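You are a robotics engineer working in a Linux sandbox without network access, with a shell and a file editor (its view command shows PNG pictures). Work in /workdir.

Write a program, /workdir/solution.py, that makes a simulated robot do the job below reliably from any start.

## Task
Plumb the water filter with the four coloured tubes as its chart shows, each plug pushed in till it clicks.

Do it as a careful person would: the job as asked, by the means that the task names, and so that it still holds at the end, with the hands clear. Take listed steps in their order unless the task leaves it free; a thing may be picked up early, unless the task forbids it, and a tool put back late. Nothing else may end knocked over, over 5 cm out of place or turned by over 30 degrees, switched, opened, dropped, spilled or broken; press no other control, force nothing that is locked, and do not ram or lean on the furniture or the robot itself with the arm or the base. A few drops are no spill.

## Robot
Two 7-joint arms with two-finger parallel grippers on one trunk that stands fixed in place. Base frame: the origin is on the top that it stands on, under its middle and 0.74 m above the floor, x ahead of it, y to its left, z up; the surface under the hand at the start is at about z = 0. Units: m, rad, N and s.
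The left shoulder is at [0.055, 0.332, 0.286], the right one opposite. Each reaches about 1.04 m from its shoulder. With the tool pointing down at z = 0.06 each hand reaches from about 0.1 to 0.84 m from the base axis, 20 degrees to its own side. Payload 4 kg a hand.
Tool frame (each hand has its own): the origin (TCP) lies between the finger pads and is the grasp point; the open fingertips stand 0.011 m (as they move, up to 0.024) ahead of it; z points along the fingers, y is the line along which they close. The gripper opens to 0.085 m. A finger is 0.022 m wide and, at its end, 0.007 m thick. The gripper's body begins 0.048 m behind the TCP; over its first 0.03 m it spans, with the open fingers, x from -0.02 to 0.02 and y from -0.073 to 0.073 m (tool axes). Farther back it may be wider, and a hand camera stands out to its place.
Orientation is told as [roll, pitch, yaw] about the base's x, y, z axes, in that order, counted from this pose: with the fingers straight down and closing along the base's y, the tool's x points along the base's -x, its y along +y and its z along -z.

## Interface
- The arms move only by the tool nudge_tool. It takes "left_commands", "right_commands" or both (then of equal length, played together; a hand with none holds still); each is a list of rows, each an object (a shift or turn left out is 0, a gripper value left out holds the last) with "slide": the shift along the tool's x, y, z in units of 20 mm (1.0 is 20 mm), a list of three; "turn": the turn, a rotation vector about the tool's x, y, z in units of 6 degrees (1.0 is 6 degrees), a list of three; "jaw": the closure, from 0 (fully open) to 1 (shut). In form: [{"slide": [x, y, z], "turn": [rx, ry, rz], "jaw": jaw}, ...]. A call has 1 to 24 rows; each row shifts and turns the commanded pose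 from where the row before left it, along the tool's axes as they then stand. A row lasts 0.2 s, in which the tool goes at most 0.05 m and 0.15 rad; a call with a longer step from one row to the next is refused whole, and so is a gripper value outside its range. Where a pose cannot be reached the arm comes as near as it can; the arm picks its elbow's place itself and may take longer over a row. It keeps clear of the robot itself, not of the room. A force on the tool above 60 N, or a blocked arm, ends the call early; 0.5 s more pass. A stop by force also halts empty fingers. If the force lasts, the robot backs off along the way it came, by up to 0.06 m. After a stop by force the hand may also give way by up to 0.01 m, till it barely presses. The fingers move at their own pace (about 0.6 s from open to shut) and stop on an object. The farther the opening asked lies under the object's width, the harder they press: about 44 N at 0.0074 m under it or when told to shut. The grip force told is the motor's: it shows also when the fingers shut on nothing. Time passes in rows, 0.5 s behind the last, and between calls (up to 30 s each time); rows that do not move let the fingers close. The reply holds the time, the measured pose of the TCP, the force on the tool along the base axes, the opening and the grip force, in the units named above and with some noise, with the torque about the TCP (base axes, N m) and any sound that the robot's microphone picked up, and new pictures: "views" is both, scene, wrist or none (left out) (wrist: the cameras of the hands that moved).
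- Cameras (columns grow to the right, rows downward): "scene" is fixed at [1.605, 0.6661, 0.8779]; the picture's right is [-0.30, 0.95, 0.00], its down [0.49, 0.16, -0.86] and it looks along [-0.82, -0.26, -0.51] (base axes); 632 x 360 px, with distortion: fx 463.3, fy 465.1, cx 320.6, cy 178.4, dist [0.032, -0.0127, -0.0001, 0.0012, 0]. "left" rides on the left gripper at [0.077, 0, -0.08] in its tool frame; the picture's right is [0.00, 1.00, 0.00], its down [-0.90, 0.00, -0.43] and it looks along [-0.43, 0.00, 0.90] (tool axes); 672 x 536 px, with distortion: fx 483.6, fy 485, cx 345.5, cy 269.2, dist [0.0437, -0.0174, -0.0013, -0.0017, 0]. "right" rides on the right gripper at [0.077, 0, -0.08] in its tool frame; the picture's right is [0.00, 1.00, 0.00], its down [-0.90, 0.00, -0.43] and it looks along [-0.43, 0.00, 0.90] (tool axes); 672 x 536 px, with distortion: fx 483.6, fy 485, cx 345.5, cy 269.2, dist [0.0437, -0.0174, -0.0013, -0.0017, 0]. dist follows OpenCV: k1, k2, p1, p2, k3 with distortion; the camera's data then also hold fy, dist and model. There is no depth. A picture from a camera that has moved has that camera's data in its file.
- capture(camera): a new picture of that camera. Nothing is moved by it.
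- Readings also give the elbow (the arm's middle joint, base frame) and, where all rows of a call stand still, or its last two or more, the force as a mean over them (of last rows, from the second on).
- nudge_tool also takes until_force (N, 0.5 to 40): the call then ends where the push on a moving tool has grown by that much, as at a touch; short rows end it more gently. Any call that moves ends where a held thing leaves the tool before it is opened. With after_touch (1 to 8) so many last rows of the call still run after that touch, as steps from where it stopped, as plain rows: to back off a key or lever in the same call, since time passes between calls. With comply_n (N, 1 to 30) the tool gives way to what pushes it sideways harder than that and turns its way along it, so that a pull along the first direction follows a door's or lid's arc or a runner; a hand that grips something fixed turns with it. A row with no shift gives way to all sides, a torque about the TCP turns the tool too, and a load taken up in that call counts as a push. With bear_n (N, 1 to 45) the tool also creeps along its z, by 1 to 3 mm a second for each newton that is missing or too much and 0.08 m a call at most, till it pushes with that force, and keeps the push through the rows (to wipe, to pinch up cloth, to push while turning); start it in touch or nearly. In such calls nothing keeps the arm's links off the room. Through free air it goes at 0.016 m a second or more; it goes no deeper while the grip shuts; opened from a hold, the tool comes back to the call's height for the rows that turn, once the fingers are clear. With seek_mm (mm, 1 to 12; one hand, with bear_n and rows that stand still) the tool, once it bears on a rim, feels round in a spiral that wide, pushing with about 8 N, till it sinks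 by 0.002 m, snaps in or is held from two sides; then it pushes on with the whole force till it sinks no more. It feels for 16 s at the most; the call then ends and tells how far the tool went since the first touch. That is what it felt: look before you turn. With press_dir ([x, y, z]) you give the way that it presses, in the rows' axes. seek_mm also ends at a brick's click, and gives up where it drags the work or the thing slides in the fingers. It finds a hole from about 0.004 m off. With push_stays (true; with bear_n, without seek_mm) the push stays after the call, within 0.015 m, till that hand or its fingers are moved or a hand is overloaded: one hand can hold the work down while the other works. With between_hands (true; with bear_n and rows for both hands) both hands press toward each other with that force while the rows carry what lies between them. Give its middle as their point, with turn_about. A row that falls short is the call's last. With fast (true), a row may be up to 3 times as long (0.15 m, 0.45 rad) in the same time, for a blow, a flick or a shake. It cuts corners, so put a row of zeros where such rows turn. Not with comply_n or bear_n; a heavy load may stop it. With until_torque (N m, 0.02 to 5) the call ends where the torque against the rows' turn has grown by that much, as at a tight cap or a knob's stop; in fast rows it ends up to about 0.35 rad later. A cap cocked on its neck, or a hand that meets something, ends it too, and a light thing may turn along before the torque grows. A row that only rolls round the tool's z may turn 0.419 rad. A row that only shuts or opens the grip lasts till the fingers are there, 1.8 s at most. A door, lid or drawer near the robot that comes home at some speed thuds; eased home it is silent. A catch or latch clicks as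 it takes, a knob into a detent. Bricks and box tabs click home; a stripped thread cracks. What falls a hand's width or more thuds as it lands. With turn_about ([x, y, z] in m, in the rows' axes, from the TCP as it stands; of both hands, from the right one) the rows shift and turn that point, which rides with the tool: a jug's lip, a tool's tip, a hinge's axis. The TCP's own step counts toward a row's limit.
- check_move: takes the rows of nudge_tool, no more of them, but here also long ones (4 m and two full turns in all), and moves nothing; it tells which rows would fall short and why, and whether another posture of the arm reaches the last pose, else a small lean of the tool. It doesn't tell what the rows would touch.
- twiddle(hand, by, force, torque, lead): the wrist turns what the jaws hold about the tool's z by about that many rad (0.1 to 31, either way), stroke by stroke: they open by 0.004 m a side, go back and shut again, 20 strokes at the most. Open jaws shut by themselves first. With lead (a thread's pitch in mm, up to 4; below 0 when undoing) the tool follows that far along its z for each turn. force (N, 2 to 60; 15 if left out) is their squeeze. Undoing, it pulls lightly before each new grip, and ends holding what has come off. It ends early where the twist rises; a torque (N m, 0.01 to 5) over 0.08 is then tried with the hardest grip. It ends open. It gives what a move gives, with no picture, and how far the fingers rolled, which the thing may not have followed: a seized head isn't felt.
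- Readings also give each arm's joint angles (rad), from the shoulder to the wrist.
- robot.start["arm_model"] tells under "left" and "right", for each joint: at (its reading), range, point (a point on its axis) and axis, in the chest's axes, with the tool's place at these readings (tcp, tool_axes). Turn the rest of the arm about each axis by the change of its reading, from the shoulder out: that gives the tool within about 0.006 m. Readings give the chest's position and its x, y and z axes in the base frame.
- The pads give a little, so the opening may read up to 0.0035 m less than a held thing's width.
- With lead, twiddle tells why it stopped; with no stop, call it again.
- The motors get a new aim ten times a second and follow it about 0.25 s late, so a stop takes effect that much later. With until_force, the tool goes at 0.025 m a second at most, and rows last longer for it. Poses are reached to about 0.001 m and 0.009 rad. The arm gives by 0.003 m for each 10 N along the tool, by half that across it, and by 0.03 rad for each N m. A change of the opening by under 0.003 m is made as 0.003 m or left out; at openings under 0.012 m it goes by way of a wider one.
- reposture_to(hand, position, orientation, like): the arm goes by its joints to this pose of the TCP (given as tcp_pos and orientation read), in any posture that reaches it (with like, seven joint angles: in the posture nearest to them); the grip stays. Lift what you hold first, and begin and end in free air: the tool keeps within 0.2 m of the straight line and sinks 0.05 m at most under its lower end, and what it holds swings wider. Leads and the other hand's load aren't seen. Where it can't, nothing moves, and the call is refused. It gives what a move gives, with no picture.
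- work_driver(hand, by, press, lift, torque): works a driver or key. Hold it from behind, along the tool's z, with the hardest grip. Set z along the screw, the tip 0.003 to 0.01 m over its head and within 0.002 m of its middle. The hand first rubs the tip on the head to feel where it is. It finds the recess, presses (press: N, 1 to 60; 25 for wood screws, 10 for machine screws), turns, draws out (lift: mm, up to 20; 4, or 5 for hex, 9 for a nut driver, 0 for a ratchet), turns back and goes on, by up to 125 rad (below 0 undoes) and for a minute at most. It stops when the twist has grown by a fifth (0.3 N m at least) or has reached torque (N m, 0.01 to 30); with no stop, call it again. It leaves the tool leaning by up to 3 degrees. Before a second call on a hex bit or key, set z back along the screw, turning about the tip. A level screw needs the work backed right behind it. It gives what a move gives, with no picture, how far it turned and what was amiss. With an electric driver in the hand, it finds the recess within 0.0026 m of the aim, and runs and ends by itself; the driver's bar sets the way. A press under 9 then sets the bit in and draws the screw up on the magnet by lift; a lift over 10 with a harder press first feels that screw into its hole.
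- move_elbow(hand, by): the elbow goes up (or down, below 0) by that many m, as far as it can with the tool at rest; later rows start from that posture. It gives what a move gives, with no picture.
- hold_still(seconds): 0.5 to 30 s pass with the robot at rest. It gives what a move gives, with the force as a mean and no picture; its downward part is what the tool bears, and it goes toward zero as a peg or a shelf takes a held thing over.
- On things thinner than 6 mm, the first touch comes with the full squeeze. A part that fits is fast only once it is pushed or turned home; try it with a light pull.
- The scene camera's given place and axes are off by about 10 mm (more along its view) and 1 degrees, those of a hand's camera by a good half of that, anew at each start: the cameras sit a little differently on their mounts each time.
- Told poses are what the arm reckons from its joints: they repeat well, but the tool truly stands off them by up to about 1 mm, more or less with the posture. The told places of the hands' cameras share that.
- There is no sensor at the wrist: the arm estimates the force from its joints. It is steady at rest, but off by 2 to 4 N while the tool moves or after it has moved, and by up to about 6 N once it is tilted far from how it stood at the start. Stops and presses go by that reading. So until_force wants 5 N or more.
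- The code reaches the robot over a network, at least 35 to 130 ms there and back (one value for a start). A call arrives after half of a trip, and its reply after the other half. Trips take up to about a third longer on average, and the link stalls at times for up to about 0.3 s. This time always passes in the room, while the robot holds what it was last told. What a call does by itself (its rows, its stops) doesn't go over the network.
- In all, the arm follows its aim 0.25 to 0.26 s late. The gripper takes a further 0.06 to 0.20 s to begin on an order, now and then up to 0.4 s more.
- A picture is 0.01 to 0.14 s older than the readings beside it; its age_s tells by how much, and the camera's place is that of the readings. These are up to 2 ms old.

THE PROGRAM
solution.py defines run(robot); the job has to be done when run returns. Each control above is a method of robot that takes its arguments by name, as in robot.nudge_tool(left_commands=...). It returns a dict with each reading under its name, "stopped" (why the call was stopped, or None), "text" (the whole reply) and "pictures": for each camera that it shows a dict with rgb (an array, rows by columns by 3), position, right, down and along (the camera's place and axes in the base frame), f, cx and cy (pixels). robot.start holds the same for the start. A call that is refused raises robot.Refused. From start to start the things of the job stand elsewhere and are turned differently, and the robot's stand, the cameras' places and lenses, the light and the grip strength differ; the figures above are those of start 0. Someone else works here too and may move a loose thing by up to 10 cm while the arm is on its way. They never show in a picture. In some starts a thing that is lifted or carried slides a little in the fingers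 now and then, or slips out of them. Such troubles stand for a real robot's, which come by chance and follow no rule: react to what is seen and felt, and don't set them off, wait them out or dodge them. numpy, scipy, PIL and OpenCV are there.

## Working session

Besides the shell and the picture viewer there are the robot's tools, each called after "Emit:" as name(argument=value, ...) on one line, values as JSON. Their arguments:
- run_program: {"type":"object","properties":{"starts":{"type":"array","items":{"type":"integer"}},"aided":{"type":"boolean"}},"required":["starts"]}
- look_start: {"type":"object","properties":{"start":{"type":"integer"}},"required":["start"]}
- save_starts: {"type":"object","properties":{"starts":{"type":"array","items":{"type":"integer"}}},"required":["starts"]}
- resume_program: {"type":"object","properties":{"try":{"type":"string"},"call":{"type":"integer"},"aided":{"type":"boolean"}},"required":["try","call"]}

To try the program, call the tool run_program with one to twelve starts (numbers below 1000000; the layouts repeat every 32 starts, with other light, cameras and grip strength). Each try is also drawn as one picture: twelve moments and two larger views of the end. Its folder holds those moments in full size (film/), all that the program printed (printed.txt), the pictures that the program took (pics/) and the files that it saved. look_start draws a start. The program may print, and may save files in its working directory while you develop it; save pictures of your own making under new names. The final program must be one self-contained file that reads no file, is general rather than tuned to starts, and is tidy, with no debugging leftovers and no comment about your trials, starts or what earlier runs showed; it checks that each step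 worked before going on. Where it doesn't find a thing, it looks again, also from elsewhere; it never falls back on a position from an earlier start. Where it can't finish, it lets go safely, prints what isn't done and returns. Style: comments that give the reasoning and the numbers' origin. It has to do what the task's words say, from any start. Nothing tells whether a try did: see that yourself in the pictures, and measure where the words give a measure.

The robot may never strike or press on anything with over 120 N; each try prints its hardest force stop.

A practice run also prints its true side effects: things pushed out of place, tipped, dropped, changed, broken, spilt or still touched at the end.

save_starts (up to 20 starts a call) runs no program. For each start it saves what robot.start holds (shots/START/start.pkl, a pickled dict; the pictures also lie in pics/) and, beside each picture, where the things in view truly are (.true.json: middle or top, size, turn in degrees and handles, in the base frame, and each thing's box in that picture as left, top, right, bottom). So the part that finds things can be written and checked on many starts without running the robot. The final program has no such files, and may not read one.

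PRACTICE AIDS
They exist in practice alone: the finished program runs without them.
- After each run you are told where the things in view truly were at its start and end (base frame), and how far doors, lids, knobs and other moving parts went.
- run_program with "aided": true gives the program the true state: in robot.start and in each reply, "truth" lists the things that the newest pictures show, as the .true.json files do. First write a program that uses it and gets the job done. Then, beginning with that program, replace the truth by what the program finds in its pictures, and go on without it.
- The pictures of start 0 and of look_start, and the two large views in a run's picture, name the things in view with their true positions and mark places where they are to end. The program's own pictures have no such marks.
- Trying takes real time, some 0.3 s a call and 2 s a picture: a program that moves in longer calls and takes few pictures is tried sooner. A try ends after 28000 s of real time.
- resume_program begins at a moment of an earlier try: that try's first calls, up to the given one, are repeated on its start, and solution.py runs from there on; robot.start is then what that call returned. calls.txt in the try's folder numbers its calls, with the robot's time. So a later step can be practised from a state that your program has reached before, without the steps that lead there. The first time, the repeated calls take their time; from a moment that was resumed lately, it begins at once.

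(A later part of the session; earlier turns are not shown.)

```bash
cd /workdir && ls && cat build.sh && wc -l src/* && cat src/a_head.py src/b_locate.py
```

```text
ba0.pkl
ba0.py
ba0_old.pkl
ba1.py
build.sh
data.py
dev.py
fake.py
kin.py
l0.txt
l1.txt
lib0.py
loc0.pkl
loc1.pkl
m1.py
m2.py
m3.py
mont.py
pics
runs
shots
solution.py
src
start0
t36.py
t_arm.py
t_col.py
t_go.py
t_loc.py
t_plug.py
t_st.py
v
#!/bin/bash
cd /workdir; cat src/[a-y]_*.py ${1:+src/$1} > solution.py
  116 src/a_head.py
   65 src/b_locate.py
   61 src/c_sockets.py
  118 src/d_plugs.py
  266 src/e_arm.py
   62 src/f_start.py
   13 src/z_try.py
  701 total
"""Plumb the water filter: find it, read its chart, and plug in the four tubes with one hand.

Nearly everything is reckoned in the filter's frame: the origin lies on the table under the middle
of the face with the sockets, x points out of that face, y along it to a viewer's right, z up.
Lengths are in metres. The sizes of the filter and the plugs were measured in hand-camera pictures.
"""
import functools
import itertools

import cv2
import numpy as np
from scipy.optimize import least_squares, minimize
from scipy.spatial import ConvexHull
from scipy.spatial.transform import Rotation

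X, Y, Z = np.eye(3)
COLOURS = ("red", "yellow", "green", "blue")

# The filter: eight sockets in a row, each a dark disc round a hole, and above them the chart,
# which draws that row to a smaller scale as eight black dots with a coloured line under each.
SOCKET_Y = np.array([-0.215, -0.146, -0.094, -0.026, 0.026, 0.094, 0.146, 0.215])
SOCKETS = np.c_[np.zeros(8), SOCKET_Y, np.full(8, 0.040)]
DISC_RADIUS = 0.011
CHART_X = -0.091
DOTS = np.c_[np.full(8, CHART_X), 0.813 * SOCKET_Y, np.full(8, 0.414)]
DOT_RADIUS = 0.0058


# ---------------------------------------------------------------- geometry and cameras

def turn(vector):
    """The rotation matrix of a rotation vector."""
    return cv2.Rodrigues(np.asarray(vector, float))[0]


def turn_vector(matrix):
    return Rotation.from_matrix(matrix).as_rotvec()


def unit(vector):
    return vector / np.linalg.norm(vector)


class Frame:
    """An upright frame that stands on the table, given by its place and yaw in the base frame."""

    def __init__(self, x=0.0, y=0.0, yaw=0.0):
        self.numbers = np.array([x, y, yaw])
        self.origin = np.array([x, y, 0.0])
        self.axes = turn(yaw * Z)

    def from_base(self, points):
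        return (np.asarray(points) - self.origin) @ self.axes

    def to_base(self, points):
        return np.asarray(points) @ self.axes.T + self.origin


class View:
    """A picture and its camera in a frame. mount is how the camera truly sits, as a shift and a
    rotation vector in the camera's own axes."""

    def __init__(self, picture, frame=Frame(), mount=np.zeros(6)):
        self.picture = picture
        self.rgb = picture["rgb"]
        told = Rotation.from_matrix(np.array([picture[k] for k in ("right", "down", "along")]).T).as_matrix()
        self.position = frame.from_base(picture["position"] + told @ mount[:3])
        self.axes = frame.axes.T @ told @ turn(mount[3:])
        self.focal = np.array([picture["f"], picture.get("fy", picture["f"])])
        self.centre = np.array([picture["cx"], picture["cy"]])
        self.dist = np.array(picture.get("dist", np.zeros(5)), float)

    def project(self, points):
        """Pixels of points (any shape, x y z last); those behind or far beside the camera land outside."""
        local = (points - self.position) @ self.axes
        depth = np.maximum(local[..., 2], 1e-4)
        x, y = np.clip(local[..., 0] / depth, -1.5, 1.5), np.clip(local[..., 1] / depth, -1.5, 1.5)
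        k1, k2, p1, p2, k3 = self.dist
        r2 = np.minimum(x * x + y * y, 2.0)
        gain = 1 + r2 * (k1 + r2 * (k2 + r2 * k3))
        u = x * gain + 2 * p1 * x * y + p2 * (r2 + 2 * x * x)
        v = y * gain + p1 * (r2 + 2 * y * y) + 2 * p2 * x * y
        return np.stack([u, v], -1) * self.focal + self.centre

    def ray(self, pixel):
        flat = cv2.undistortPoints(((np.asarray(pixel, float) - self.centre) / self.focal).reshape(1, 1, 2),
                                   np.eye(3), self.dist).ravel()
        return self.axes @ np.r_[flat, 1.0]

    def sample(self, image, points, outside=0.0):
        """What an image of the picture's size holds where these points appear."""
        return read_pixels(image, self.project(points), outside)

    def tints(self):
        return tint_maps(self)

    def hiding(self, colour):
        """Where tubes of the other colours show."""
        return np.max([self.tints[other] for other in range(len(COLOURS)) if other != colour], axis=0)


def read_pixels(image, pixels, outside=0.0):
    """Bilinear look-up at pixels of any shape."""
    flat = pixels.reshape(-1, 2).astype(np.float32)
    count, row = len(flat), 1024          # remap takes no side over 32767, so fold the list into rows
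    flat = np.pad(flat, ((0, -count % row), (0, 0))).reshape(-1, row, 2)
    values = cv2.remap(image, flat, None, cv2.INTER_LINEAR, borderValue=(outside,) * 4)
    return values.reshape((-1,) + image.shape[2:])[:count].reshape(pixels.shape[:-1] + image.shape[2:])


def log_colour(rgb, blur):
    """Log RGB: light and colour cast then only add a constant. The 10 keeps dark noise down."""
    return np.log(cv2.GaussianBlur(rgb.astype(np.float32), (0, 0), blur) + 10)


# ---------------------------------------------------------------- finding the filter roughly

# Coloured patches as (middle, ways to white next to it, log colour against that white, weight).
LABELS = [((-0.017, y, 0.152), [(0, 0, 0.055), (0, 0, -0.045)], colour, 2.0) for y, colour in
          ((-0.12, (-1.0, -1.0, -1.0)), (0.0, (-0.12, -0.5, -1.2)), (0.12, (-1.0, -0.25, -0.25)))]
SWATCHES = [((CHART_X, -0.177, z), [(0, -0.026, 0)], colour, 1.0) for z, colour in
            ((0.323, (-0.2, -1.6, -1.6)), (0.299, (0.0, -0.15, -1.8)),
             (0.275, (-1.6, -0.4, -1.1)), (0.251, (-1.6, -0.85, 0.0)))]
SPOTS = ([(s, [(0, 0.02, 0), (0, -0.02, 0), (0, 0, 0.017)], (-1.0, -1.0, -1.0), 0.7) for s in SOCKETS]
         + [(d, [(0, 0.014, 0), (0, -0.014, 0)], (-1.0, -1.0, -1.0), 0.4) for d in DOTS])


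def patch_score(view, image, poses, patches):
    """How well the patches show at each pose (x, y, z, yaw) of the filter. A hidden patch only
    fails to add its share, so an arm in front of the filter does no harm."""
    cos, sin = np.cos(poses[:, 3]), np.sin(poses[:, 3])

    def colour_at(p):
        placed = poses[:, :3] + np.c_[cos * p[0] - sin * p[1], sin * p[0] + cos * p[1], np.full(len(poses), p[2])]
        return view.sample(image, placed, np.nan)

    shade_counts_half = np.eye(3) - 0.5 / 3
    total = 0
    for middle, ways, colour, weight in patches:
        expected = shade_counts_half @ colour
        inner = colour_at(middle)
        shares = []
        for way in ways:
            seen = np.nan_to_num(inner - colour_at(np.add(middle, way))) @ shade_counts_half
            size = np.linalg.norm(seen, axis=1) + 1e-6
            strength = np.tanh(2.5 * size / np.linalg.norm(expected))
            shares.append(strength * np.clip((seen @ unit(expected) / size - 0.6) / 0.35, 0, 1))
        total = total + weight * np.min(shares, axis=0)
    facing = (view.position[0] - poses[:, 0]) * cos + (view.position[1] - poses[:, 1]) * sin > 0.05
    return total * facing


def refine_place(view, image, pose):
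    """A shrinking random search round a pose of the filter; gives the best pose and its score."""
    random = np.random.default_rng(0)
    for spread, count in ((1.0, 5000), (0.4, 1500), (0.15, 500)):
        trials = np.vstack([pose, pose + spread * random.normal(size=(count, 4)) * (0.015, 0.015, 0.012, 0.1)])
        scores = patch_score(view, image, trials, LABELS + SWATCHES + SPOTS)
        pose = trials[scores.argmax()]
    return pose, scores.max()


def locate_filter(picture):
    """The filter's frame to a few centimetres, or None. A grid over everything within reach is tried
    on the big labels, then its best places are refined on all marks. The height is left free by
    3 cm, since a camera's axes may be a degree off. Half of the marks' weight must show."""
    view = View(picture)
    grid = np.stack(np.meshgrid(np.arange(0.1, 1.0, 0.02), np.arange(-0.9, 0.9, 0.02), (-0.025, 0, 0.025),
                                np.radians(np.arange(0, 360, 8))), -1).reshape(-1, 4)
    scores = patch_score(view, log_colour(view.rgb, 1.5), grid, LABELS)
    image = log_colour(view.rgb, 0.7)
    found = []
    for _ in range(25):
        pose = grid[scores.argmax()]
        scores[np.abs((grid - pose) / (0.035, 0.035, 0.03, 0.2)).max(axis=1) < 1] = 0
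        found.append(refine_place(view, image, pose))
    pose, score = max(found, key=lambda f: f[1])
    return Frame(*pose[[0, 1, 3]]) if score > 9.5 else None
```

```bash
cd /workdir && cat src/c_sockets.py src/d_plugs.py
```

```text
# ---------------------------------------------------------------- sockets and calibration

def rim_pixels(view, shade, socket, reach, least):
    """Pixels on the rim of a socket's disc, sought within reach of where it should be; None unless
    that share (least) of the rim shows. shade is the picture's log brightness."""
    angles = np.linspace(0, 2 * np.pi, 60, endpoint=False)
    spokes = np.outer(np.cos(angles), Y) + np.outer(np.sin(angles), Z)
    steps = np.arange(-reach, reach + 1e-6, 0.0007)
    centres = socket + np.array([y * Y + z * Z for y in steps for z in steps])
    inner, outer = (view.sample(shade, centres[:, None] + (DISC_RADIUS + d) * spokes, np.nan) for d in (-0.0013, 0.0013))
    centre = centres[np.clip(np.nan_to_num(outer - inner), 0, 0.4).sum(axis=1).argmax()]

    radii = DISC_RADIUS + np.linspace(-0.0025, 0.0025, 51)
    profile = np.exp(np.nan_to_num(view.sample(shade, centre + radii[:, None, None] * spokes, np.nan)))
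    dark, light = profile[:8].mean(axis=0), profile[-8:].mean(axis=0)
    # The rim lies where the brightness is half way from the disc's to the face's.
    rim = radii[-1] - 0.005 * np.clip((profile - dark) / np.maximum(light - dark, 1e-3), 0, 1).mean(axis=0)
    good = (light > 1.3 * dark) & (dark > 5) & (np.abs(rim - DISC_RADIUS) < 0.0012)
    if good.mean() < least:
        return None
    terms = np.c_[spokes[:, 1:], np.ones(len(angles))]
    circle = least_squares(lambda c: (terms @ c - rim)[good], (0, 0, DISC_RADIUS), loss="cauchy", f_scale=0.0002).x
    good &= np.abs(terms @ circle - rim) < 0.0005
    return view.project(centre + rim[good, None] * spokes[good]) if good.mean() >= least else None


def find_rims(view, reach, least):
    """The rims in a view as (socket number, rays in the camera's axes) for each socket that shows."""
    shade = np.log(cv2.GaussianBlur(view.rgb.astype(np.float32).mean(axis=2), (0, 0), 0.6) + 2)
    rims = []
    for number, socket in enumerate(SOCKETS):
        pixels = rim_pixels(view, shade, socket, reach, least)
        if pixels is not None:
            rims.append((number, np.array([view.ray(p) for p in pixels]) @ view.axes))
    return rims


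def rim_errors(position, axes, rims):
    """By how many mm the rays miss their rims on the face."""
    errors = []
    for number, rays in rims:
        rays = rays @ axes.T
        hits = position - rays * (position[0] / rays[:, :1])
        errors.append(1000 * (np.linalg.norm(hits - SOCKETS[number], axis=1) - DISC_RADIUS))
    return np.concatenate(errors)


def calibrate(sightings, frame):
    """The filter's frame and the camera's mount that explain (picture, rims) from several sides.
    The mount is held near nought by its stated scatter, 6 mm and 0.6 degrees. The last figure is
    the typical miss in mm."""
    def errors(numbers):
        views = [(View(picture, Frame(*numbers[:3]), numbers[3:]), rims) for picture, rims in sightings]
        # The points of one rim err together, so that they count as a few only.
        return np.r_[np.concatenate([0.5 * rim_errors(v.position, v.axes, rims) for v, rims in views]),
                     numbers[3:6] / 0.006, numbers[6:] / 0.01]

    fit = least_squares(errors, np.r_[frame.numbers, np.zeros(6)], x_scale=0.01, loss="soft_l1", f_scale=0.5)
    return Frame(*fit.x[:3]), fit.x[3:], 2 * np.median(np.abs(fit.fun))


# ---------------------------------------------------------------- tubes and plugs in pictures

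# A plug along its axis, from the middle of its eight-sided body: (from, to, radius there, radius there).
BODY = (-0.012, 0.012, 0.00866, 0.00866)
COLLAR = (-0.020, -0.012, 0.005, 0.006)
TUBE_END = (-0.028, -0.020, 0.003, 0.003)
TIP = 0.029                     # the end of the white stem
LYING = 0.008                   # the axis' height on the table: half the body's 16 mm across flats
WHITE = len(COLOURS)            # the number of the stems' map, after those of the colours
FINGER_ROW = 330                # the hand's own fingers show below this row of its camera
TABLE = np.stack(np.meshgrid(np.arange(0.01, 0.27, 0.005), np.arange(-0.28, 0.34, 0.005), 0.0), -1).reshape(-1, 3)


def ramp(values, low, high):
    return np.clip((values - low) / (high - low), 0, 1)


def tint_maps(view):
    """How surely each pixel is red, yellow, green, blue or white. Log colour ratios are taken against
    the table's, which cancels light and cast; each ramp is centred half way from the table to its colour."""
    image = log_colour(view.rgb, 0.8)
    pixels = view.project(TABLE)
    table = read_pixels(image, pixels[pixels[:, 1] < FINGER_ROW], np.nan)
    image -= np.nanmedian(table if np.isfinite(table).sum() > 100 else image.reshape(-1, 3), axis=0)
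    redder, less_blue = image[..., 0] - image[..., 1], image[..., 1] - image[..., 2]
    maps = [ramp(redder, 0.2, 0.5),
            ramp(less_blue - 1.5 * redder + 0.3 * image.mean(axis=2), 0.25, 0.55) * ramp(redder, -0.42, -0.25),
            ramp(-redder, 0.25, 0.5) * ramp(less_blue - redder, 0.15, 0.45),
            ramp(-less_blue, 0.45, 0.7)]
    return maps + [ramp(-redder - less_blue, 0.2, 0.35) * (1 - np.max(maps, axis=0))]


class Plug:
    """A plug: the number of its colour, the middle of its body, and axes with x toward its tip."""

    def __init__(self, colour, middle, axes, match=0.0):
        self.colour, self.middle, self.axes, self.match = colour, middle, axes, match

    def at(self, local):
        return self.middle + np.asarray(local) @ self.axes.T

    @property
    def yaw(self):
        """The hand's yaw, in degrees, that goes with the plug; nought when it points at the face."""
        return np.degrees(np.arctan2(-self.axes[1, 0], -self.axes[0, 0]))


def spots(along, across):
    return np.array([(a, side * b, 0) for a in along for b in across for side in (1, -1)]) / 1000


def find_plugs(view, low=(0.005, -0.40), high=(0.34, 0.38)):
    """The plugs that lie between two corners of the table, best match first. A plug is a wide patch
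    of colour with its tube behind it and its stem ahead; what another tube hides counts half."""
    places = np.stack(np.meshgrid(np.arange(low[0], high[0], 0.002), np.arange(low[1], high[1], 0.002), LYING), -1)[:, :, 0]
    headings = np.array([turn(a * Z) for a in np.radians(np.arange(0, 360, 7.5))])
    found = []
    for colour in range(len(COLOURS)):
        own, others = view.tints[colour], view.hiding(colour)
        wide = cv2.blur(view.sample(own, places), (7, 7)) > 0.55
        if not wide.any():
            continue

        def share(image, pattern):
            return view.sample(image, places[wide][:, None, None] + pattern @ headings.transpose(0, 2, 1)).mean(axis=-1)

        shown = own + 0.5 * others
        match = (share(shown, spots((-10, -5, 0, 5, 10), (2, 6.5))) * 0.4
                 + share(shown, spots((-16, -22, -28), (1,))) * 0.25
                 + share(view.tints[WHITE] + 0.5 * others, spots((19, 22, 25), (1,))) * 0.35
                 - share(own, np.vstack([spots((18, 23), (0, 5)), spots((-20, -26), (8,)), spots((-8, 8), (12,))])) * 0.5)
        while match.max() > 0.55:
            place, heading = np.unravel_index(match.argmax(), match.shape)
            found.append(Plug(colour, places[wide][place], headings[heading], match.max()))
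            match[np.linalg.norm(places[wide] - found[-1].middle, axis=1) < 0.015] = 0
    return sorted(found, key=lambda plug: -plug.match)


def outside(view, plug, part, pixels):
    """By how many pixels these lie outside the outline of a part of a plug."""
    angles = (np.arange(8) + 0.5) * np.pi / 4 if part is BODY else np.arange(16) * np.pi / 8
    corners = np.vstack([np.c_[np.full(len(angles), end), radius * np.cos(angles), radius * np.sin(angles)]
                         for end, radius in zip(part[:2], part[2:])])
    sides = ConvexHull(view.project(plug.at(corners))).equations
    return (pixels @ sides[:, :2].T + sides[:, 2]).max(axis=1)


def fit_plug(view, guess, shift, spin):
    """Lays the plug's outline over its colour in a view. shift (m) and spin (rad) are how far it may be
    from the guess along and about the guess's axes. The match is the share of the outline that fits."""
    scale = view.focal[0] / np.linalg.norm(guess.middle - view.position) / 1000      # pixels a mm

    def placed(numbers):
        return Plug(guess.colour, guess.at(numbers[:3] * shift), guess.axes @ turn(numbers[3:] * spin))

    numbers = np.zeros(6)
    for blur in (1.5 * scale + 1, 0.4 * scale + 1):
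        plug = placed(numbers)
        reach = np.arange(-32, 32, 0.5) * scale
        pixels = view.project(plug.middle) + np.stack(np.meshgrid(reach, reach), -1).reshape(-1, 2)
        edge = np.minimum(outside(view, plug, BODY, pixels), outside(view, plug, COLLAR, pixels))
        # Where the tube leaves the plug its course is unknown, so only a short piece of it counts.
        onward = outside(view, plug, (-0.05, -0.03, 0.005, 0.004), pixels)
        pixels = pixels[(np.abs(edge) < 2 * blur + scale) & ((onward > 0) | (edge < 0))]
        seen = read_pixels(cv2.GaussianBlur(view.tints[guess.colour], (0, 0), blur / 2.5), pixels)
        weight = 1 - read_pixels(view.hiding(guess.colour), pixels, 1.0)

        def misfit(numbers):
            edge = np.min([outside(view, placed(numbers), part, pixels) for part in (BODY, COLLAR, TUBE_END)], axis=0)
            return np.r_[weight * (ramp(-edge, -blur, blur) - seen), 0.7 * numbers]

        fit = least_squares(misfit, numbers, loss="soft_l1", f_scale=0.3, ftol=1e-4, max_nfev=30)
        numbers = fit.x
    plug = placed(numbers)
    plug.match = np.mean(np.abs(fit.fun[:-6][weight > 0.5]) < 0.4) if np.mean(weight > 0.5) > 0.4 else 0.0
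    return plug
```

```bash
cd /workdir && cat src/e_arm.py src/f_start.py src/z_try.py
```

```text
# ---------------------------------------------------------------- the arm

class Trouble(Exception):
    """A step that could not be done."""


# What the arm keeps off, as boxes (low corner, high corner) in the filter's frame.
OBSTACLES = np.array([
    [(-0.10, -0.25, 0.0), (0.0, 0.25, 0.08)],           # the block with the sockets
    [(-0.105, -0.22, 0.0), (-0.088, 0.22, 0.505)],      # the chart's board
    [(-0.09, -0.23, 0.0), (-0.010, 0.16, 0.225)],       # canisters and supply nipple
    [(-0.09, 0.20, 0.0), (0.008, 0.23, 0.24)],          # the spout, which juts out over the face
    [(-2.0, -2.0, -1.0), (2.0, 2.0, 0.0)],              # the table
    [(-2.0, -2.0, 0.0), (-0.45, 2.0, 2.0)],             # the wall behind
    [(-2.0, -2.0, 0.81), (-0.22, 2.0, 2.0)],            # the shelf on it
])
# The hand as balls (x, y, z, radius) in the tool's axes: wrist, its sensor pod, palm, knuckles, camera.
HAND_BALLS = np.array([(0, 0, -0.31, 0.065), (0, 0, -0.26, 0.055), (0, 0, -0.21, 0.052), (0, 0, -0.17, 0.05),
                       (0.06, 0.025, -0.17, 0.035), (0.06, -0.025, -0.17, 0.035), (0, 0, -0.135, 0.042),
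                       (0, 0, -0.105, 0.04), (0, 0.05, -0.07, 0.022), (0, -0.05, -0.07, 0.022),
                       (0.083, 0, -0.09, 0.032)])
TOOL_DOWN = np.diag([-1.0, 1.0, -1.0])    # the tool's axes at the orientation (0, 0, 0)
FULL_OPENING = 0.085
COMFORT = 0.02                            # room beyond which a posture is good enough


def hand_axes(tilt=0.0, roll=0.0, yaw=0.0):
    """Tool axes in the filter's frame, from degrees. At nought the fingers point down and close along
    the face, with the camera away from it. tilt leans the wrist away from the face, roll leans it to
    the left, and yaw turns all that about the vertical."""
    return turn(np.radians(yaw) * Z) @ turn(np.radians(roll) * X) @ turn(np.radians(tilt) * Y) @ np.diag([1.0, -1, -1])


class Arm:
    """One arm. Poses are (position, axes) in its frame, which is the filter's once that is known."""

    def __init__(self, robot, side):
        self.robot, self.side = robot, side
        self.reading = robot.start
        self.model = robot.start["arm_model"][side]
        self.limits = np.array(self.model["range"])
        self.limits[3, 0] = 0.3           # a nearly straight elbow cannot follow the rows
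        self.mount = np.zeros(6)
        self.doubt = 0.0                  # by how much the filter may stand elsewhere
        self.heard = []
        self.set_frame(Frame())

    def set_frame(self, frame):
        self.frame = frame
        chest, chest_axes = np.array(self.robot.start["chest position"]), np.array(self.robot.start["chest axes"])
        self.joint_points = frame.from_base(np.array(self.model["point"]) @ chest_axes + chest)
        self.joint_axes = np.array([unit(a) for a in self.model["axis"]]) @ chest_axes @ frame.axes
        self.rest_position = frame.from_base(np.array(self.model["tcp"]) @ chest_axes + chest)
        self.rest_axes = turn(turn_vector((np.array(self.model["tool_axes"]) @ chest_axes @ frame.axes).T))
        self.aim = self.pose              # the commanded pose, from which the next rows count

    # ---- readings

    @property
    def pose(self):
        axes = Rotation.from_euler("xyz", self.reading[self.side + "_orientation"]).as_matrix() @ TOOL_DOWN
        return self.frame.from_base(self.reading[self.side + "_tcp_pos"]), self.frame.axes.T @ axes

    @property
    def joints(self):
        return np.array(self.reading[self.side + "_joint angles"])

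    @property
    def force(self):
        told = self.reading.get(self.side + "_mean force", self.reading[self.side + "_contact_force"])
        return np.array(told) @ self.frame.axes

    @property
    def width(self):
        return self.reading[self.side + "_width"]

    def note(self, reply):
        self.reading = reply
        self.heard += [line for line in reply["text"].splitlines() if line.startswith("heard")]
        return reply["stopped"]

    def look(self):
        return View(self.robot.capture(camera=self.side)["pictures"][self.side], self.frame, self.mount)

    # ---- the model

    def chain(self, joints):
        """The tool's pose and each joint's point and axis at these joint angles."""
        rotation, shift = np.eye(3), np.zeros(3)
        points, axes = np.empty((7, 3)), np.empty((7, 3))
        for i, (point, axis) in enumerate(zip(self.joint_points, self.joint_axes)):
            points[i], axes[i] = rotation @ point + shift, rotation @ axis
            rotation = rotation @ turn(axis * (joints[i] - self.model["at"][i]))
            shift = points[i] - rotation @ point
        return (rotation @ self.rest_position + shift, rotation @ self.rest_axes), points, axes

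    def room(self, joints):
        """The least room to an obstacle or (4 rad counting as 1 m) to a joint's limit. The links are
        46 mm in radius and the joints' housings stand out farther; the rest is a margin."""
        (position, axes), points, _ = self.chain(joints)
        along = np.linspace(0, 1, 9)[:, None]
        shoulder, elbow, wrist = points[[1, 3, 5]]
        centres = np.vstack([shoulder + along * (elbow - shoulder), elbow + along * (wrist - elbow),
                             position + HAND_BALLS[:, :3] @ axes.T])
        radii = np.r_[np.full(8, 0.066), 0.08, np.full(9, 0.062), HAND_BALLS[:, 3]]
        outside = np.maximum(np.maximum(OBSTACLES[:, 0] - centres[:, None], centres[:, None] - OBSTACLES[:, 1]), 0)
        gap = (np.linalg.norm(outside, axis=2).min(axis=1) - radii).min() - self.doubt
        return min(gap, (np.minimum(joints - self.limits[:, 0], self.limits[:, 1] - joints).min() - 0.03) / 4)

    def solve(self, joints, pose, rounds=2):
        """Steps to a pose with the least joint motion, as the robot's rows take them. Also gives
        what is left of the way and the direction in which the joints can move with the tool at rest."""
        for _ in range(rounds):
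            (position, axes), points, hinges = self.chain(joints)
            error = np.r_[pose[0] - position, cv2.Rodrigues(pose[1] @ axes.T)[0].ravel()]
            left, sizes, right = np.linalg.svd(np.r_[np.cross(hinges, position - points).T, hinges.T])
            step = right[:6].T @ (sizes / (sizes ** 2 + 1e-4) * (left.T @ error))
            joints = joints + step * min(1.0, 0.4 / (np.abs(step).max() + 1e-9))
        return joints, np.linalg.norm(error[:3]) + 0.2 * np.linalg.norm(error[3:]), right[6]

    def rehearse(self, joints, poses):
        """The least room on straight ways through the poses."""
        least = np.inf
        for pose in poses:
            for part in between(self.chain(joints)[0], pose, 0.025, 0.1):
                joints, miss, _ = self.solve(joints, part)
                least = min(least, self.room(joints), 0.05 - 10 * miss)
        return least

    def swings(self, joints):
        """The postures that the elbow can swing to with the tool at rest, each with how far that is."""
        pose, floor = self.chain(joints)[0], min(0.0, self.room(joints))
        found = [(0.0, joints)]
        for sign in (1, -1):
            posture, heading = joints, sign * self.solve(joints, pose, 1)[2]
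            for far in np.arange(1, 21) * 0.15:
                posture, _, free = self.solve(posture + 0.15 * heading, pose)
                heading = free * np.sign(free @ heading)
                if self.room(posture) < floor:
                    break
                found.append((far, posture))
        return found

    def posture_for(self, pose):
        """The roomiest posture at a pose and its room; below nought, the pose is out of the question.
        The search starts from the elbow up or out, over the line from the shoulder to the wrist."""
        wrist = pose[0] + pose[1] @ HAND_BALLS[0, :3]
        reach = wrist - self.joint_points[1]
        if not 0.245 < np.linalg.norm(reach) < 0.725:      # the links are 0.421 and 0.314 long
            return None, -1.0
        up = self.joint_axes[0, 2]
        heading = np.arctan2(*(self.frame.axes @ reach)[1::-1])
        best = None, -1.0
        for out in (0.0, 0.7, -0.7):
            seed = np.array([up * (heading - 0.6 * out), 0.6, up * -1.2 * out, 1.5, 0, 1.0, 0])
            seed[6] = turn_vector(pose[1] @ self.chain(seed)[0][1].T) @ self.chain(seed)[2][6]
            joints, miss, _ = self.solve(seed, pose, 14)
            room = self.room(joints) if miss < 0.002 else -1.0
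            if room > best[1]:
                best = joints, room
            if room > COMFORT:
                return best
        if best[0] is not None:
            best = max(((posture, self.room(posture)) for _, posture in self.swings(best[0])), key=lambda b: b[1])
        return best

    # ---- moving

    def play(self, rows, **options):
        """Plays rows. Gives why they were stopped, or None."""
        for first in range(0, len(rows), 24):
            stopped = self.note(self.robot.nudge_tool(**{self.side + "_commands": rows[first:first + 24]}, **options))
            if stopped:
                self.aim = self.pose
                return stopped
        return None

    def rows_to(self, pose, step=0.03):
        """The rows that take the commanded pose straight to a pose, at step metres a row."""
        rows = []
        for part in between(self.aim, pose, step, min(0.12, 8 * step)):
            position, axes = self.aim
            rows.append({"slide": (axes.T @ (part[0] - position) / 0.02).tolist(),
                         "turn": (turn_vector(axes.T @ part[1]) / np.radians(6)).tolist()})
            self.aim = part
        return rows

    def slide(self, pose, step=0.03, rest=0, **options):
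        return self.play(self.rows_to(pose, step) + [{}] * rest, **options)

    def reposture(self, joints, pose=None):
        """Goes to these joint angles, with the tool exactly at a pose if one is given."""
        pose = pose or self.chain(joints)[0]
        orientation = Rotation.from_matrix(self.frame.axes @ pose[1] @ TOOL_DOWN).as_euler("xyz")
        try:
            stopped = self.note(self.robot.reposture_to(hand=self.side, position=self.frame.to_base(pose[0]).tolist(),
                                                        orientation=orientation.tolist(), like=joints.tolist()))
        except self.robot.Refused as refusal:
            raise Trouble(str(refusal))
        self.aim = self.pose if stopped else pose
        if stopped:
            raise Trouble(stopped)

    def swing_to(self, goal, through=()):
        """Blends the joints over to a posture while the TCP keeps to straight lines through some
        places. The parts are short, which leaves the robot no other way."""
        start = self.joints
        places = np.array([self.chain(start)[0][0], *through, self.chain(goal)[0][0]])
        lengths = np.r_[0, np.cumsum(np.linalg.norm(np.diff(places, axis=0), axis=1))]
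        count = int(max(np.abs(goal - start).max() / 0.6, lengths[-1] / 0.08)) + 1
        for way in np.union1d(np.linspace(0, lengths[-1], count + 1), lengths)[1:]:
            joints = start + (goal - start) * way / lengths[-1]
            self.reposture(self.bend_to(joints, np.array([np.interp(way, lengths, p) for p in places.T])))

    def bend_to(self, joints, place):
        """The nearest posture with the TCP at a place and the hand as upright as it was, or as
        nearly so as the limits of the joints allow."""
        axes = self.chain(joints)[0][1]
        for _ in range(12):
            joints = np.clip(self.solve(joints, (place, axes))[0], *(self.limits + (0.06, -0.06)).T)
            axes = self.chain(joints)[0][1]
        return joints

    def prepare(self, poses):
        """Swings the elbow as little as gives room on the way through the poses; tells that room."""
        room = self.rehearse(self.joints, poses)
        if room >= COMFORT:
            return room
        tried = [(self.rehearse(posture, poses), far, posture) for far, posture in self.swings(self.joints)]
        room, far, posture = max(tried, key=lambda t: min(t[0], 1.5 * COMFORT) - 0.005 * t[1])
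        if far > 0 and room > 0:
            start, pose = self.joints, self.aim
            # The joints move in proportion, so short swings keep the tool in its place.
            for share in np.linspace(0, 1, int(far / 0.5) + 2)[1:]:
                self.reposture(self.solve(start + share * (posture - start), self.chain(start)[0], 4)[0], pose)
        return room

    def move(self, pose, then=(), step=0.03, halvings=3):
        """A straight move through free air, in a posture that also suits the poses that follow."""
        if self.prepare([pose, *then]) < 0 and (not then or self.prepare([pose]) < 0):
            if not halvings:
                raise Trouble("no clear way for the arm")
            self.move(between(self.aim, pose, count=2)[0], (), step, halvings - 1)
            return self.move(pose, then, step, halvings - 1)
        for _ in range(3):
            stopped = self.slide(pose, step)
            if stopped:
                raise Trouble(stopped)
            # The arm scatters round its aim by half a millimetre; what is more is an error of the aim.
            off = np.linalg.norm(self.pose[0] - pose[0]) + 0.1 * np.linalg.norm(turn_vector(self.pose[1] @ pose[1].T))
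            self.aim = between(self.aim, self.pose, count=2)[0] if off < 0.003 else self.pose
            if off < 0.003:
                return
        raise Trouble("the arm does not reach its pose")

    def open_to(self, width):
        self.play([{"jaw": float(1 - width / FULL_OPENING)}])


def between(start, end, step=1.0, angle=1.0, count=None):
    """Evenly spaced poses after start, up to and with end."""
    shift, spin = end[0] - start[0], turn_vector(end[1] @ start[1].T)
    count = count or int(max(np.linalg.norm(shift) / step, np.linalg.norm(spin) / angle)) + 1
    return [(start[0] + shift * k / count, turn(spin * k / count) @ start[1]) for k in range(1, count + 1)]


# ---------------------------------------------------------------- getting ready

def hand_pose(x, y, z, tilt=0.0, roll=0.0, yaw=0.0):
    return np.array([x, y, z]), hand_axes(tilt, roll, yaw)


# Poses from which the hand camera sees the face, from far to near and from different sides, so that
# an error of its mount cannot pass for a shift of the filter.
OVERVIEW = hand_pose(0.14, -0.15, 0.33, 20, 0, -25)
FACE_VIEWS = [hand_pose(0.12, -0.06, 0.19, 20, 0, -35), hand_pose(0.10, 0.04, 0.17, 10, 10, 30),
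              hand_pose(0.09, 0.09, 0.09, 20, 15, 0), hand_pose(0.11, -0.03, 0.09, 35, 0, -15),
              hand_pose(0.09, -0.12, 0.09, 15, 0, 10)]
CHART_VIEWS = [hand_pose(0.13, -0.20, 0.43, 63, 0, -35), hand_pose(0.10, -0.15, 0.41, 62, 0, -30),
               hand_pose(0.12, -0.25, 0.43, 60, 0, -45)]


def get_ready(robot, frame):
    """Takes the arm that is nearer to the sockets to the overview, and the other one out of its way."""
    arms = [Arm(robot, side) for side in ("left", "right")]
    for arm in arms:
        arm.set_frame(frame)
        arm.doubt = 0.03
    arm, idle = sorted(arms, key=lambda a: np.linalg.norm(a.joint_points[1] - 0.1 * X))
    if idle.pose[0][0] > -0.05:
        ahead = frame.axes @ (idle.pose[0] - idle.joint_points[1])
        for _ in range(2):
            idle.reposture(idle.joints - np.eye(7)[0] * np.arctan2(ahead[1], ahead[0]) * idle.joint_axes[0, 2] / 2)
    posture, room = arm.posture_for(OVERVIEW)
    if room < 0:
        raise Trouble("the filter is out of reach")
    x, y, z = arm.pose[0]
    if x < 0 and y > -0.295:
        # A finger may be behind the board: lift the tips over its top, but no more, for the shelf.
        while z < 0.534:
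            z = min(z + 0.04, 0.535)
            arm.reposture(arm.bend_to(arm.joints, np.array([x, y, z])))
    arm.swing_to(posture, [np.array([max(x, 0.09), min(y - 0.02, -0.15), z])])
    return arm


def measure_filter(arm):
    """Sets the arm's frame and its camera's mount from the sockets' rims."""
    view = View(arm.look().picture)
    place, score = refine_place(view, log_colour(view.rgb, 1.5), np.insert(arm.frame.numbers, 2, 0.0))
    print("overview", place, score)
    if score > 6:
        arm.set_frame(Frame(*place[[0, 1, 3]]))
        arm.doubt = 0.01
    sightings = []
    for pose in FACE_VIEWS:
        if arm.posture_for(pose)[1] < 0:
            continue
        arm.move(pose)
        view = arm.look()
        rims = find_rims(view, 0.006 if len(sightings) > 1 else 0.02, 0.6)
        print("rims", [r[0] for r in rims])
        if len(rims) > 1:
            sightings.append((view.picture, rims))
            frame, arm.mount, miss = calibrate(sightings, arm.frame)
            arm.set_frame(frame)
            print("CAL", *frame.numbers.round(5), *arm.mount.round(5), round(miss, 3))
    arm.doubt = 0.0
def run(robot):
    np.set_printoptions(precision=4, suppress=True, linewidth=200)
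    frame = locate_filter(robot.start["pictures"]["scene"])
    print("coarse", frame.numbers)
    arm = get_ready(robot, frame)
    print("ready", arm.reading["clock"], arm.pose[0], arm.joints)
    measure_filter(arm)
    print("measured", arm.reading["clock"])
    for pose in (hand_pose(0.11, 0.11, 0.22, -10, 12), hand_pose(0.09, 0.05, 0.10, -10), hand_pose(0.09, -0.1, 0.10, -10), hand_pose(0.11, -0.12, 0.24, -10), CHART_VIEWS[0]):
        try:
            arm.move(pose); arm.look()
        except Trouble as t: print("trouble", t)
        print(arm.reading["clock"], arm.joints, round(arm.room(arm.joints), 3))
```

```bash
cd /workdir && cat fake.py data.py t_plug.py mont.py dev.py; ls runs
```

```text
# kinematic stand-in for the robot, for testing the motion planning offline
import sys,time,os,pickle,glob
import numpy as np
def load(g,files=None):
    for f in sorted(glob.glob('/workdir/src/[a-y]_*.py')):
        if files is None or os.path.basename(f)[0] in files: exec(compile(open(f).read(),f,'exec'),g)
load(globals())
from dev import start
np.set_printoptions(precision=3,suppress=True,linewidth=200)
LOC={**pickle.load(open('/workdir/loc0.pkl','rb')),**pickle.load(open('/workdir/loc1.pkl','rb'))}
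def frame_for(n):
    f=np.mean([v[:2] for k,v in LOC.items() if k%32==n%32],0)
    return Frame(*f,np.radians(-45 if f[1]>0 else -135))
class Fake:
    class Refused(Exception): pass
    def __init__(s,n):
        s.start=start(n); s.st=dict(s.start); s.frame=frame_for(n)
        s.k={d:Arm(s,d) for d in('left','right')}; s.f={d:Arm(s,d) for d in('left','right')}
        for a in s.f.values(): a.set_frame(s.frame)
        s.q={d:s.k[d].joints for d in s.k}; s.aim={d:s.k[d].pose for d in s.k}; s.log=[]; s.calls=0; s.reposts=0
    def reply(s):
        s.st=dict(s.st); s.calls+=1
        for d in s.k:
            p,A=s.k[d].chain(s.q[d])[0]
            s.st[d+'_tcp_pos']=list(p); s.st[d+'_orientation']=list(Rotation.from_matrix(A@TOOL_DOWN).as_euler('xyz')); s.st[d+'_joint angles']=list(s.q[d])
        return s.st
    def nudge_tool(s,left_commands=None,right_commands=None,**k):
        d='left' if left_commands else 'right'
        for r in left_commands or right_commands:
            p,A=s.aim[d]; s.aim[d]=(p+A@np.array(r.get('slide',[0,0,0]))*0.02,A@turn(np.array(r.get('turn',[0,0,0]))*np.radians(6)))
            s.q[d]=np.clip(s.k[d].solve(s.q[d],s.aim[d],4)[0],*s.k[d].limits.T); s.log.append(s.f[d].room(s.q[d]))
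        return s.reply()
    def reposture_to(s,hand,position,orientation,like):
        s.aim[hand]=(np.array(position),Rotation.from_euler('xyz',orientation).as_matrix()@TOOL_DOWN); s.reposts+=1
        q=s.k[hand].solve(np.array(like),s.aim[hand],5)[0]
        for t in np.linspace(s.q[hand],q,5): s.log.append(s.f[hand].room(t))
        s.q[hand]=q; return s.reply()
from fake import *
import json,re
from PIL import Image
def pic(f):
    p=json.load(open(f[:-4]+'.json')); p['rgb']=np.array(Image.open(f).convert('RGB'))
    for k in('position','right','down','along'): p[k]=np.array(p[k])
    return p
def cal(d):
    v=np.array([l for l in open(d+'/printed.txt') if l.startswith('CAL')][-1].split()[1:10],float); return Frame(*v[:3]),v[3:]
def views(d):
    f,m=cal(d); out=[]
    for x in sorted(glob.glob(d+'/pics/*.png')):
        if '000_' in x or 'scene' in x: continue
        v=View(pic(x),f,m); v.name=x; out.append(v)
    return out
def truth(n,frame):
    t=json.load(open(f'/workdir/shots/{n}/pics/000_scene.true.json')); return t
RUNS=[d for d in sorted(glob.glob('/workdir/runs/0[01][09]_start*')) if 'CAL' in open(d+'/printed.txt').read()]
def true_plugs(n,frame):
    out=[]
    th=truth(n,None)['things']
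    for t in th:
        if t['name'].endswith('plug'):
            c=frame.from_base(t['centre']); a=np.radians(t['yaw']+90); d=np.array([np.cos(a),np.sin(a),0])@frame.axes
            mid=frame.from_base([u for u in th if u['name']==t['name'][:-5]][0]['centre'])
            if d@(c-mid)<0: d=-d
            out.append((t['name'].split()[0],c-0.0045*d,d))
    return out
def nstart(d): return int(d.split('start')[-1])
from data import *
E=[];bad=[]
for d in RUNS:
    f,m=cal(d); tp=true_plugs(nstart(d),f); vs=views(d); t=time.time()
    for v in vs[6:10]:
        if v.axes[2,2]>-0.8: continue
        ps=find_plugs(v); used=set(); line=[]
        for p in ps:
            q=fit_plug(v,p,np.array([0.003,0.003,0.0003]),np.array([0.001,0.02,0.15]))
            k=int(np.argmin([np.linalg.norm(c-q.middle)+(n!=COLOURS[p.colour]) for n,c,_ in tp])); n,c,dd=tp[k]
            e=(q.middle-c)*1000; a=np.degrees(np.arctan2(np.cross(dd,q.axes[:,0])[2],dd@q.axes[:,0]))
            if np.linalg.norm(e)>3 or abs(a)>5 or q.match<0.85: line.append('%s m%.2f/%.2f e%s a%.0f px%s'%(COLOURS[p.colour],p.match,q.match,e.round(1),a,v.project(q.middle).round()))
            if np.linalg.norm(e)<6: used.add(k); E.append([*e,a,p.match,q.match,v.position[2]])
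        for k,(n,c,dd) in enumerate(tp):
            px=v.project(np.array([c+0.03*dd,c-0.03*dd]))
            if k not in used and (px>0).all() and (px<[672,330]).all(): line.append('MISSED %s %s'%(n,px[0].round()))
        if line: print(nstart(d),v.name[-13:],line)
    print('time %.1f'%(time.time()-t))
E=np.array(E)
for lo,hi in((0,0.25),(0.25,1)):
    s=E[(E[:,-1]>lo)&(E[:,-1]<hi)];print(len(s),s.mean(0),s.std(0),s.min(0))
import sys,glob
from PIL import Image,ImageDraw
def mont(files,out,cols=3,scale=1.0,crop=None):
    ims=[Image.open(f).convert('RGB') for f in files]
    if crop: ims=[i.crop(crop) for i in ims]
    w,h=int(ims[0].width*scale),int(ims[0].height*scale)
    W=Image.new('RGB',(w*cols,h*((len(ims)+cols-1)//cols)))
    for i,(im,f) in enumerate(zip(ims,files)):
        im=im.resize((w,h),Image.LANCZOS);ImageDraw.Draw(im).text((4,4),f.split('/')[-1],fill=(255,255,0));W.paste(im,((i%cols)*w,(i//cols)*h))
    W.save(out)
if __name__=='__main__':
    f=sorted(glob.glob(sys.argv[1]));a,b=int(sys.argv[2]),int(sys.argv[3])
    mont(f[a:b],'/workdir/v/a.png',int(sys.argv[4]),float(sys.argv[5]))
import numpy as np, cv2, pickle, json
def K(p): return np.array([[p['f'],0,p['cx']],[0,p['fy'],p['cy']],[0,0,1.]])
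def Rm(p): return np.array([p['right'],p['down'],p['along']],float)
def ray(p,uv):
    n=cv2.undistortPoints(np.array(uv,float).reshape(-1,1,2),K(p),np.array(p['dist'],float)).reshape(-1,2)
    return np.c_[n,np.ones(len(n))]@Rm(p)
def hit(p,uv,n,d):
    r=ray(p,uv);o=np.array(p['position']);n=np.array(n,float)
    return o+r*((d-o@n)/(r@n))[:,None]
def start(s): return pickle.load(open(f'/workdir/shots/{s}/start.pkl','rb'))
003_start16
004_start16
005_start16
006_start16
009_start17
009_start19
009_start2
009_start7
009_start8
010_start10
010_start18
010_start25
010_start28
010_start36
010_start56
010_start6
010_start62
```

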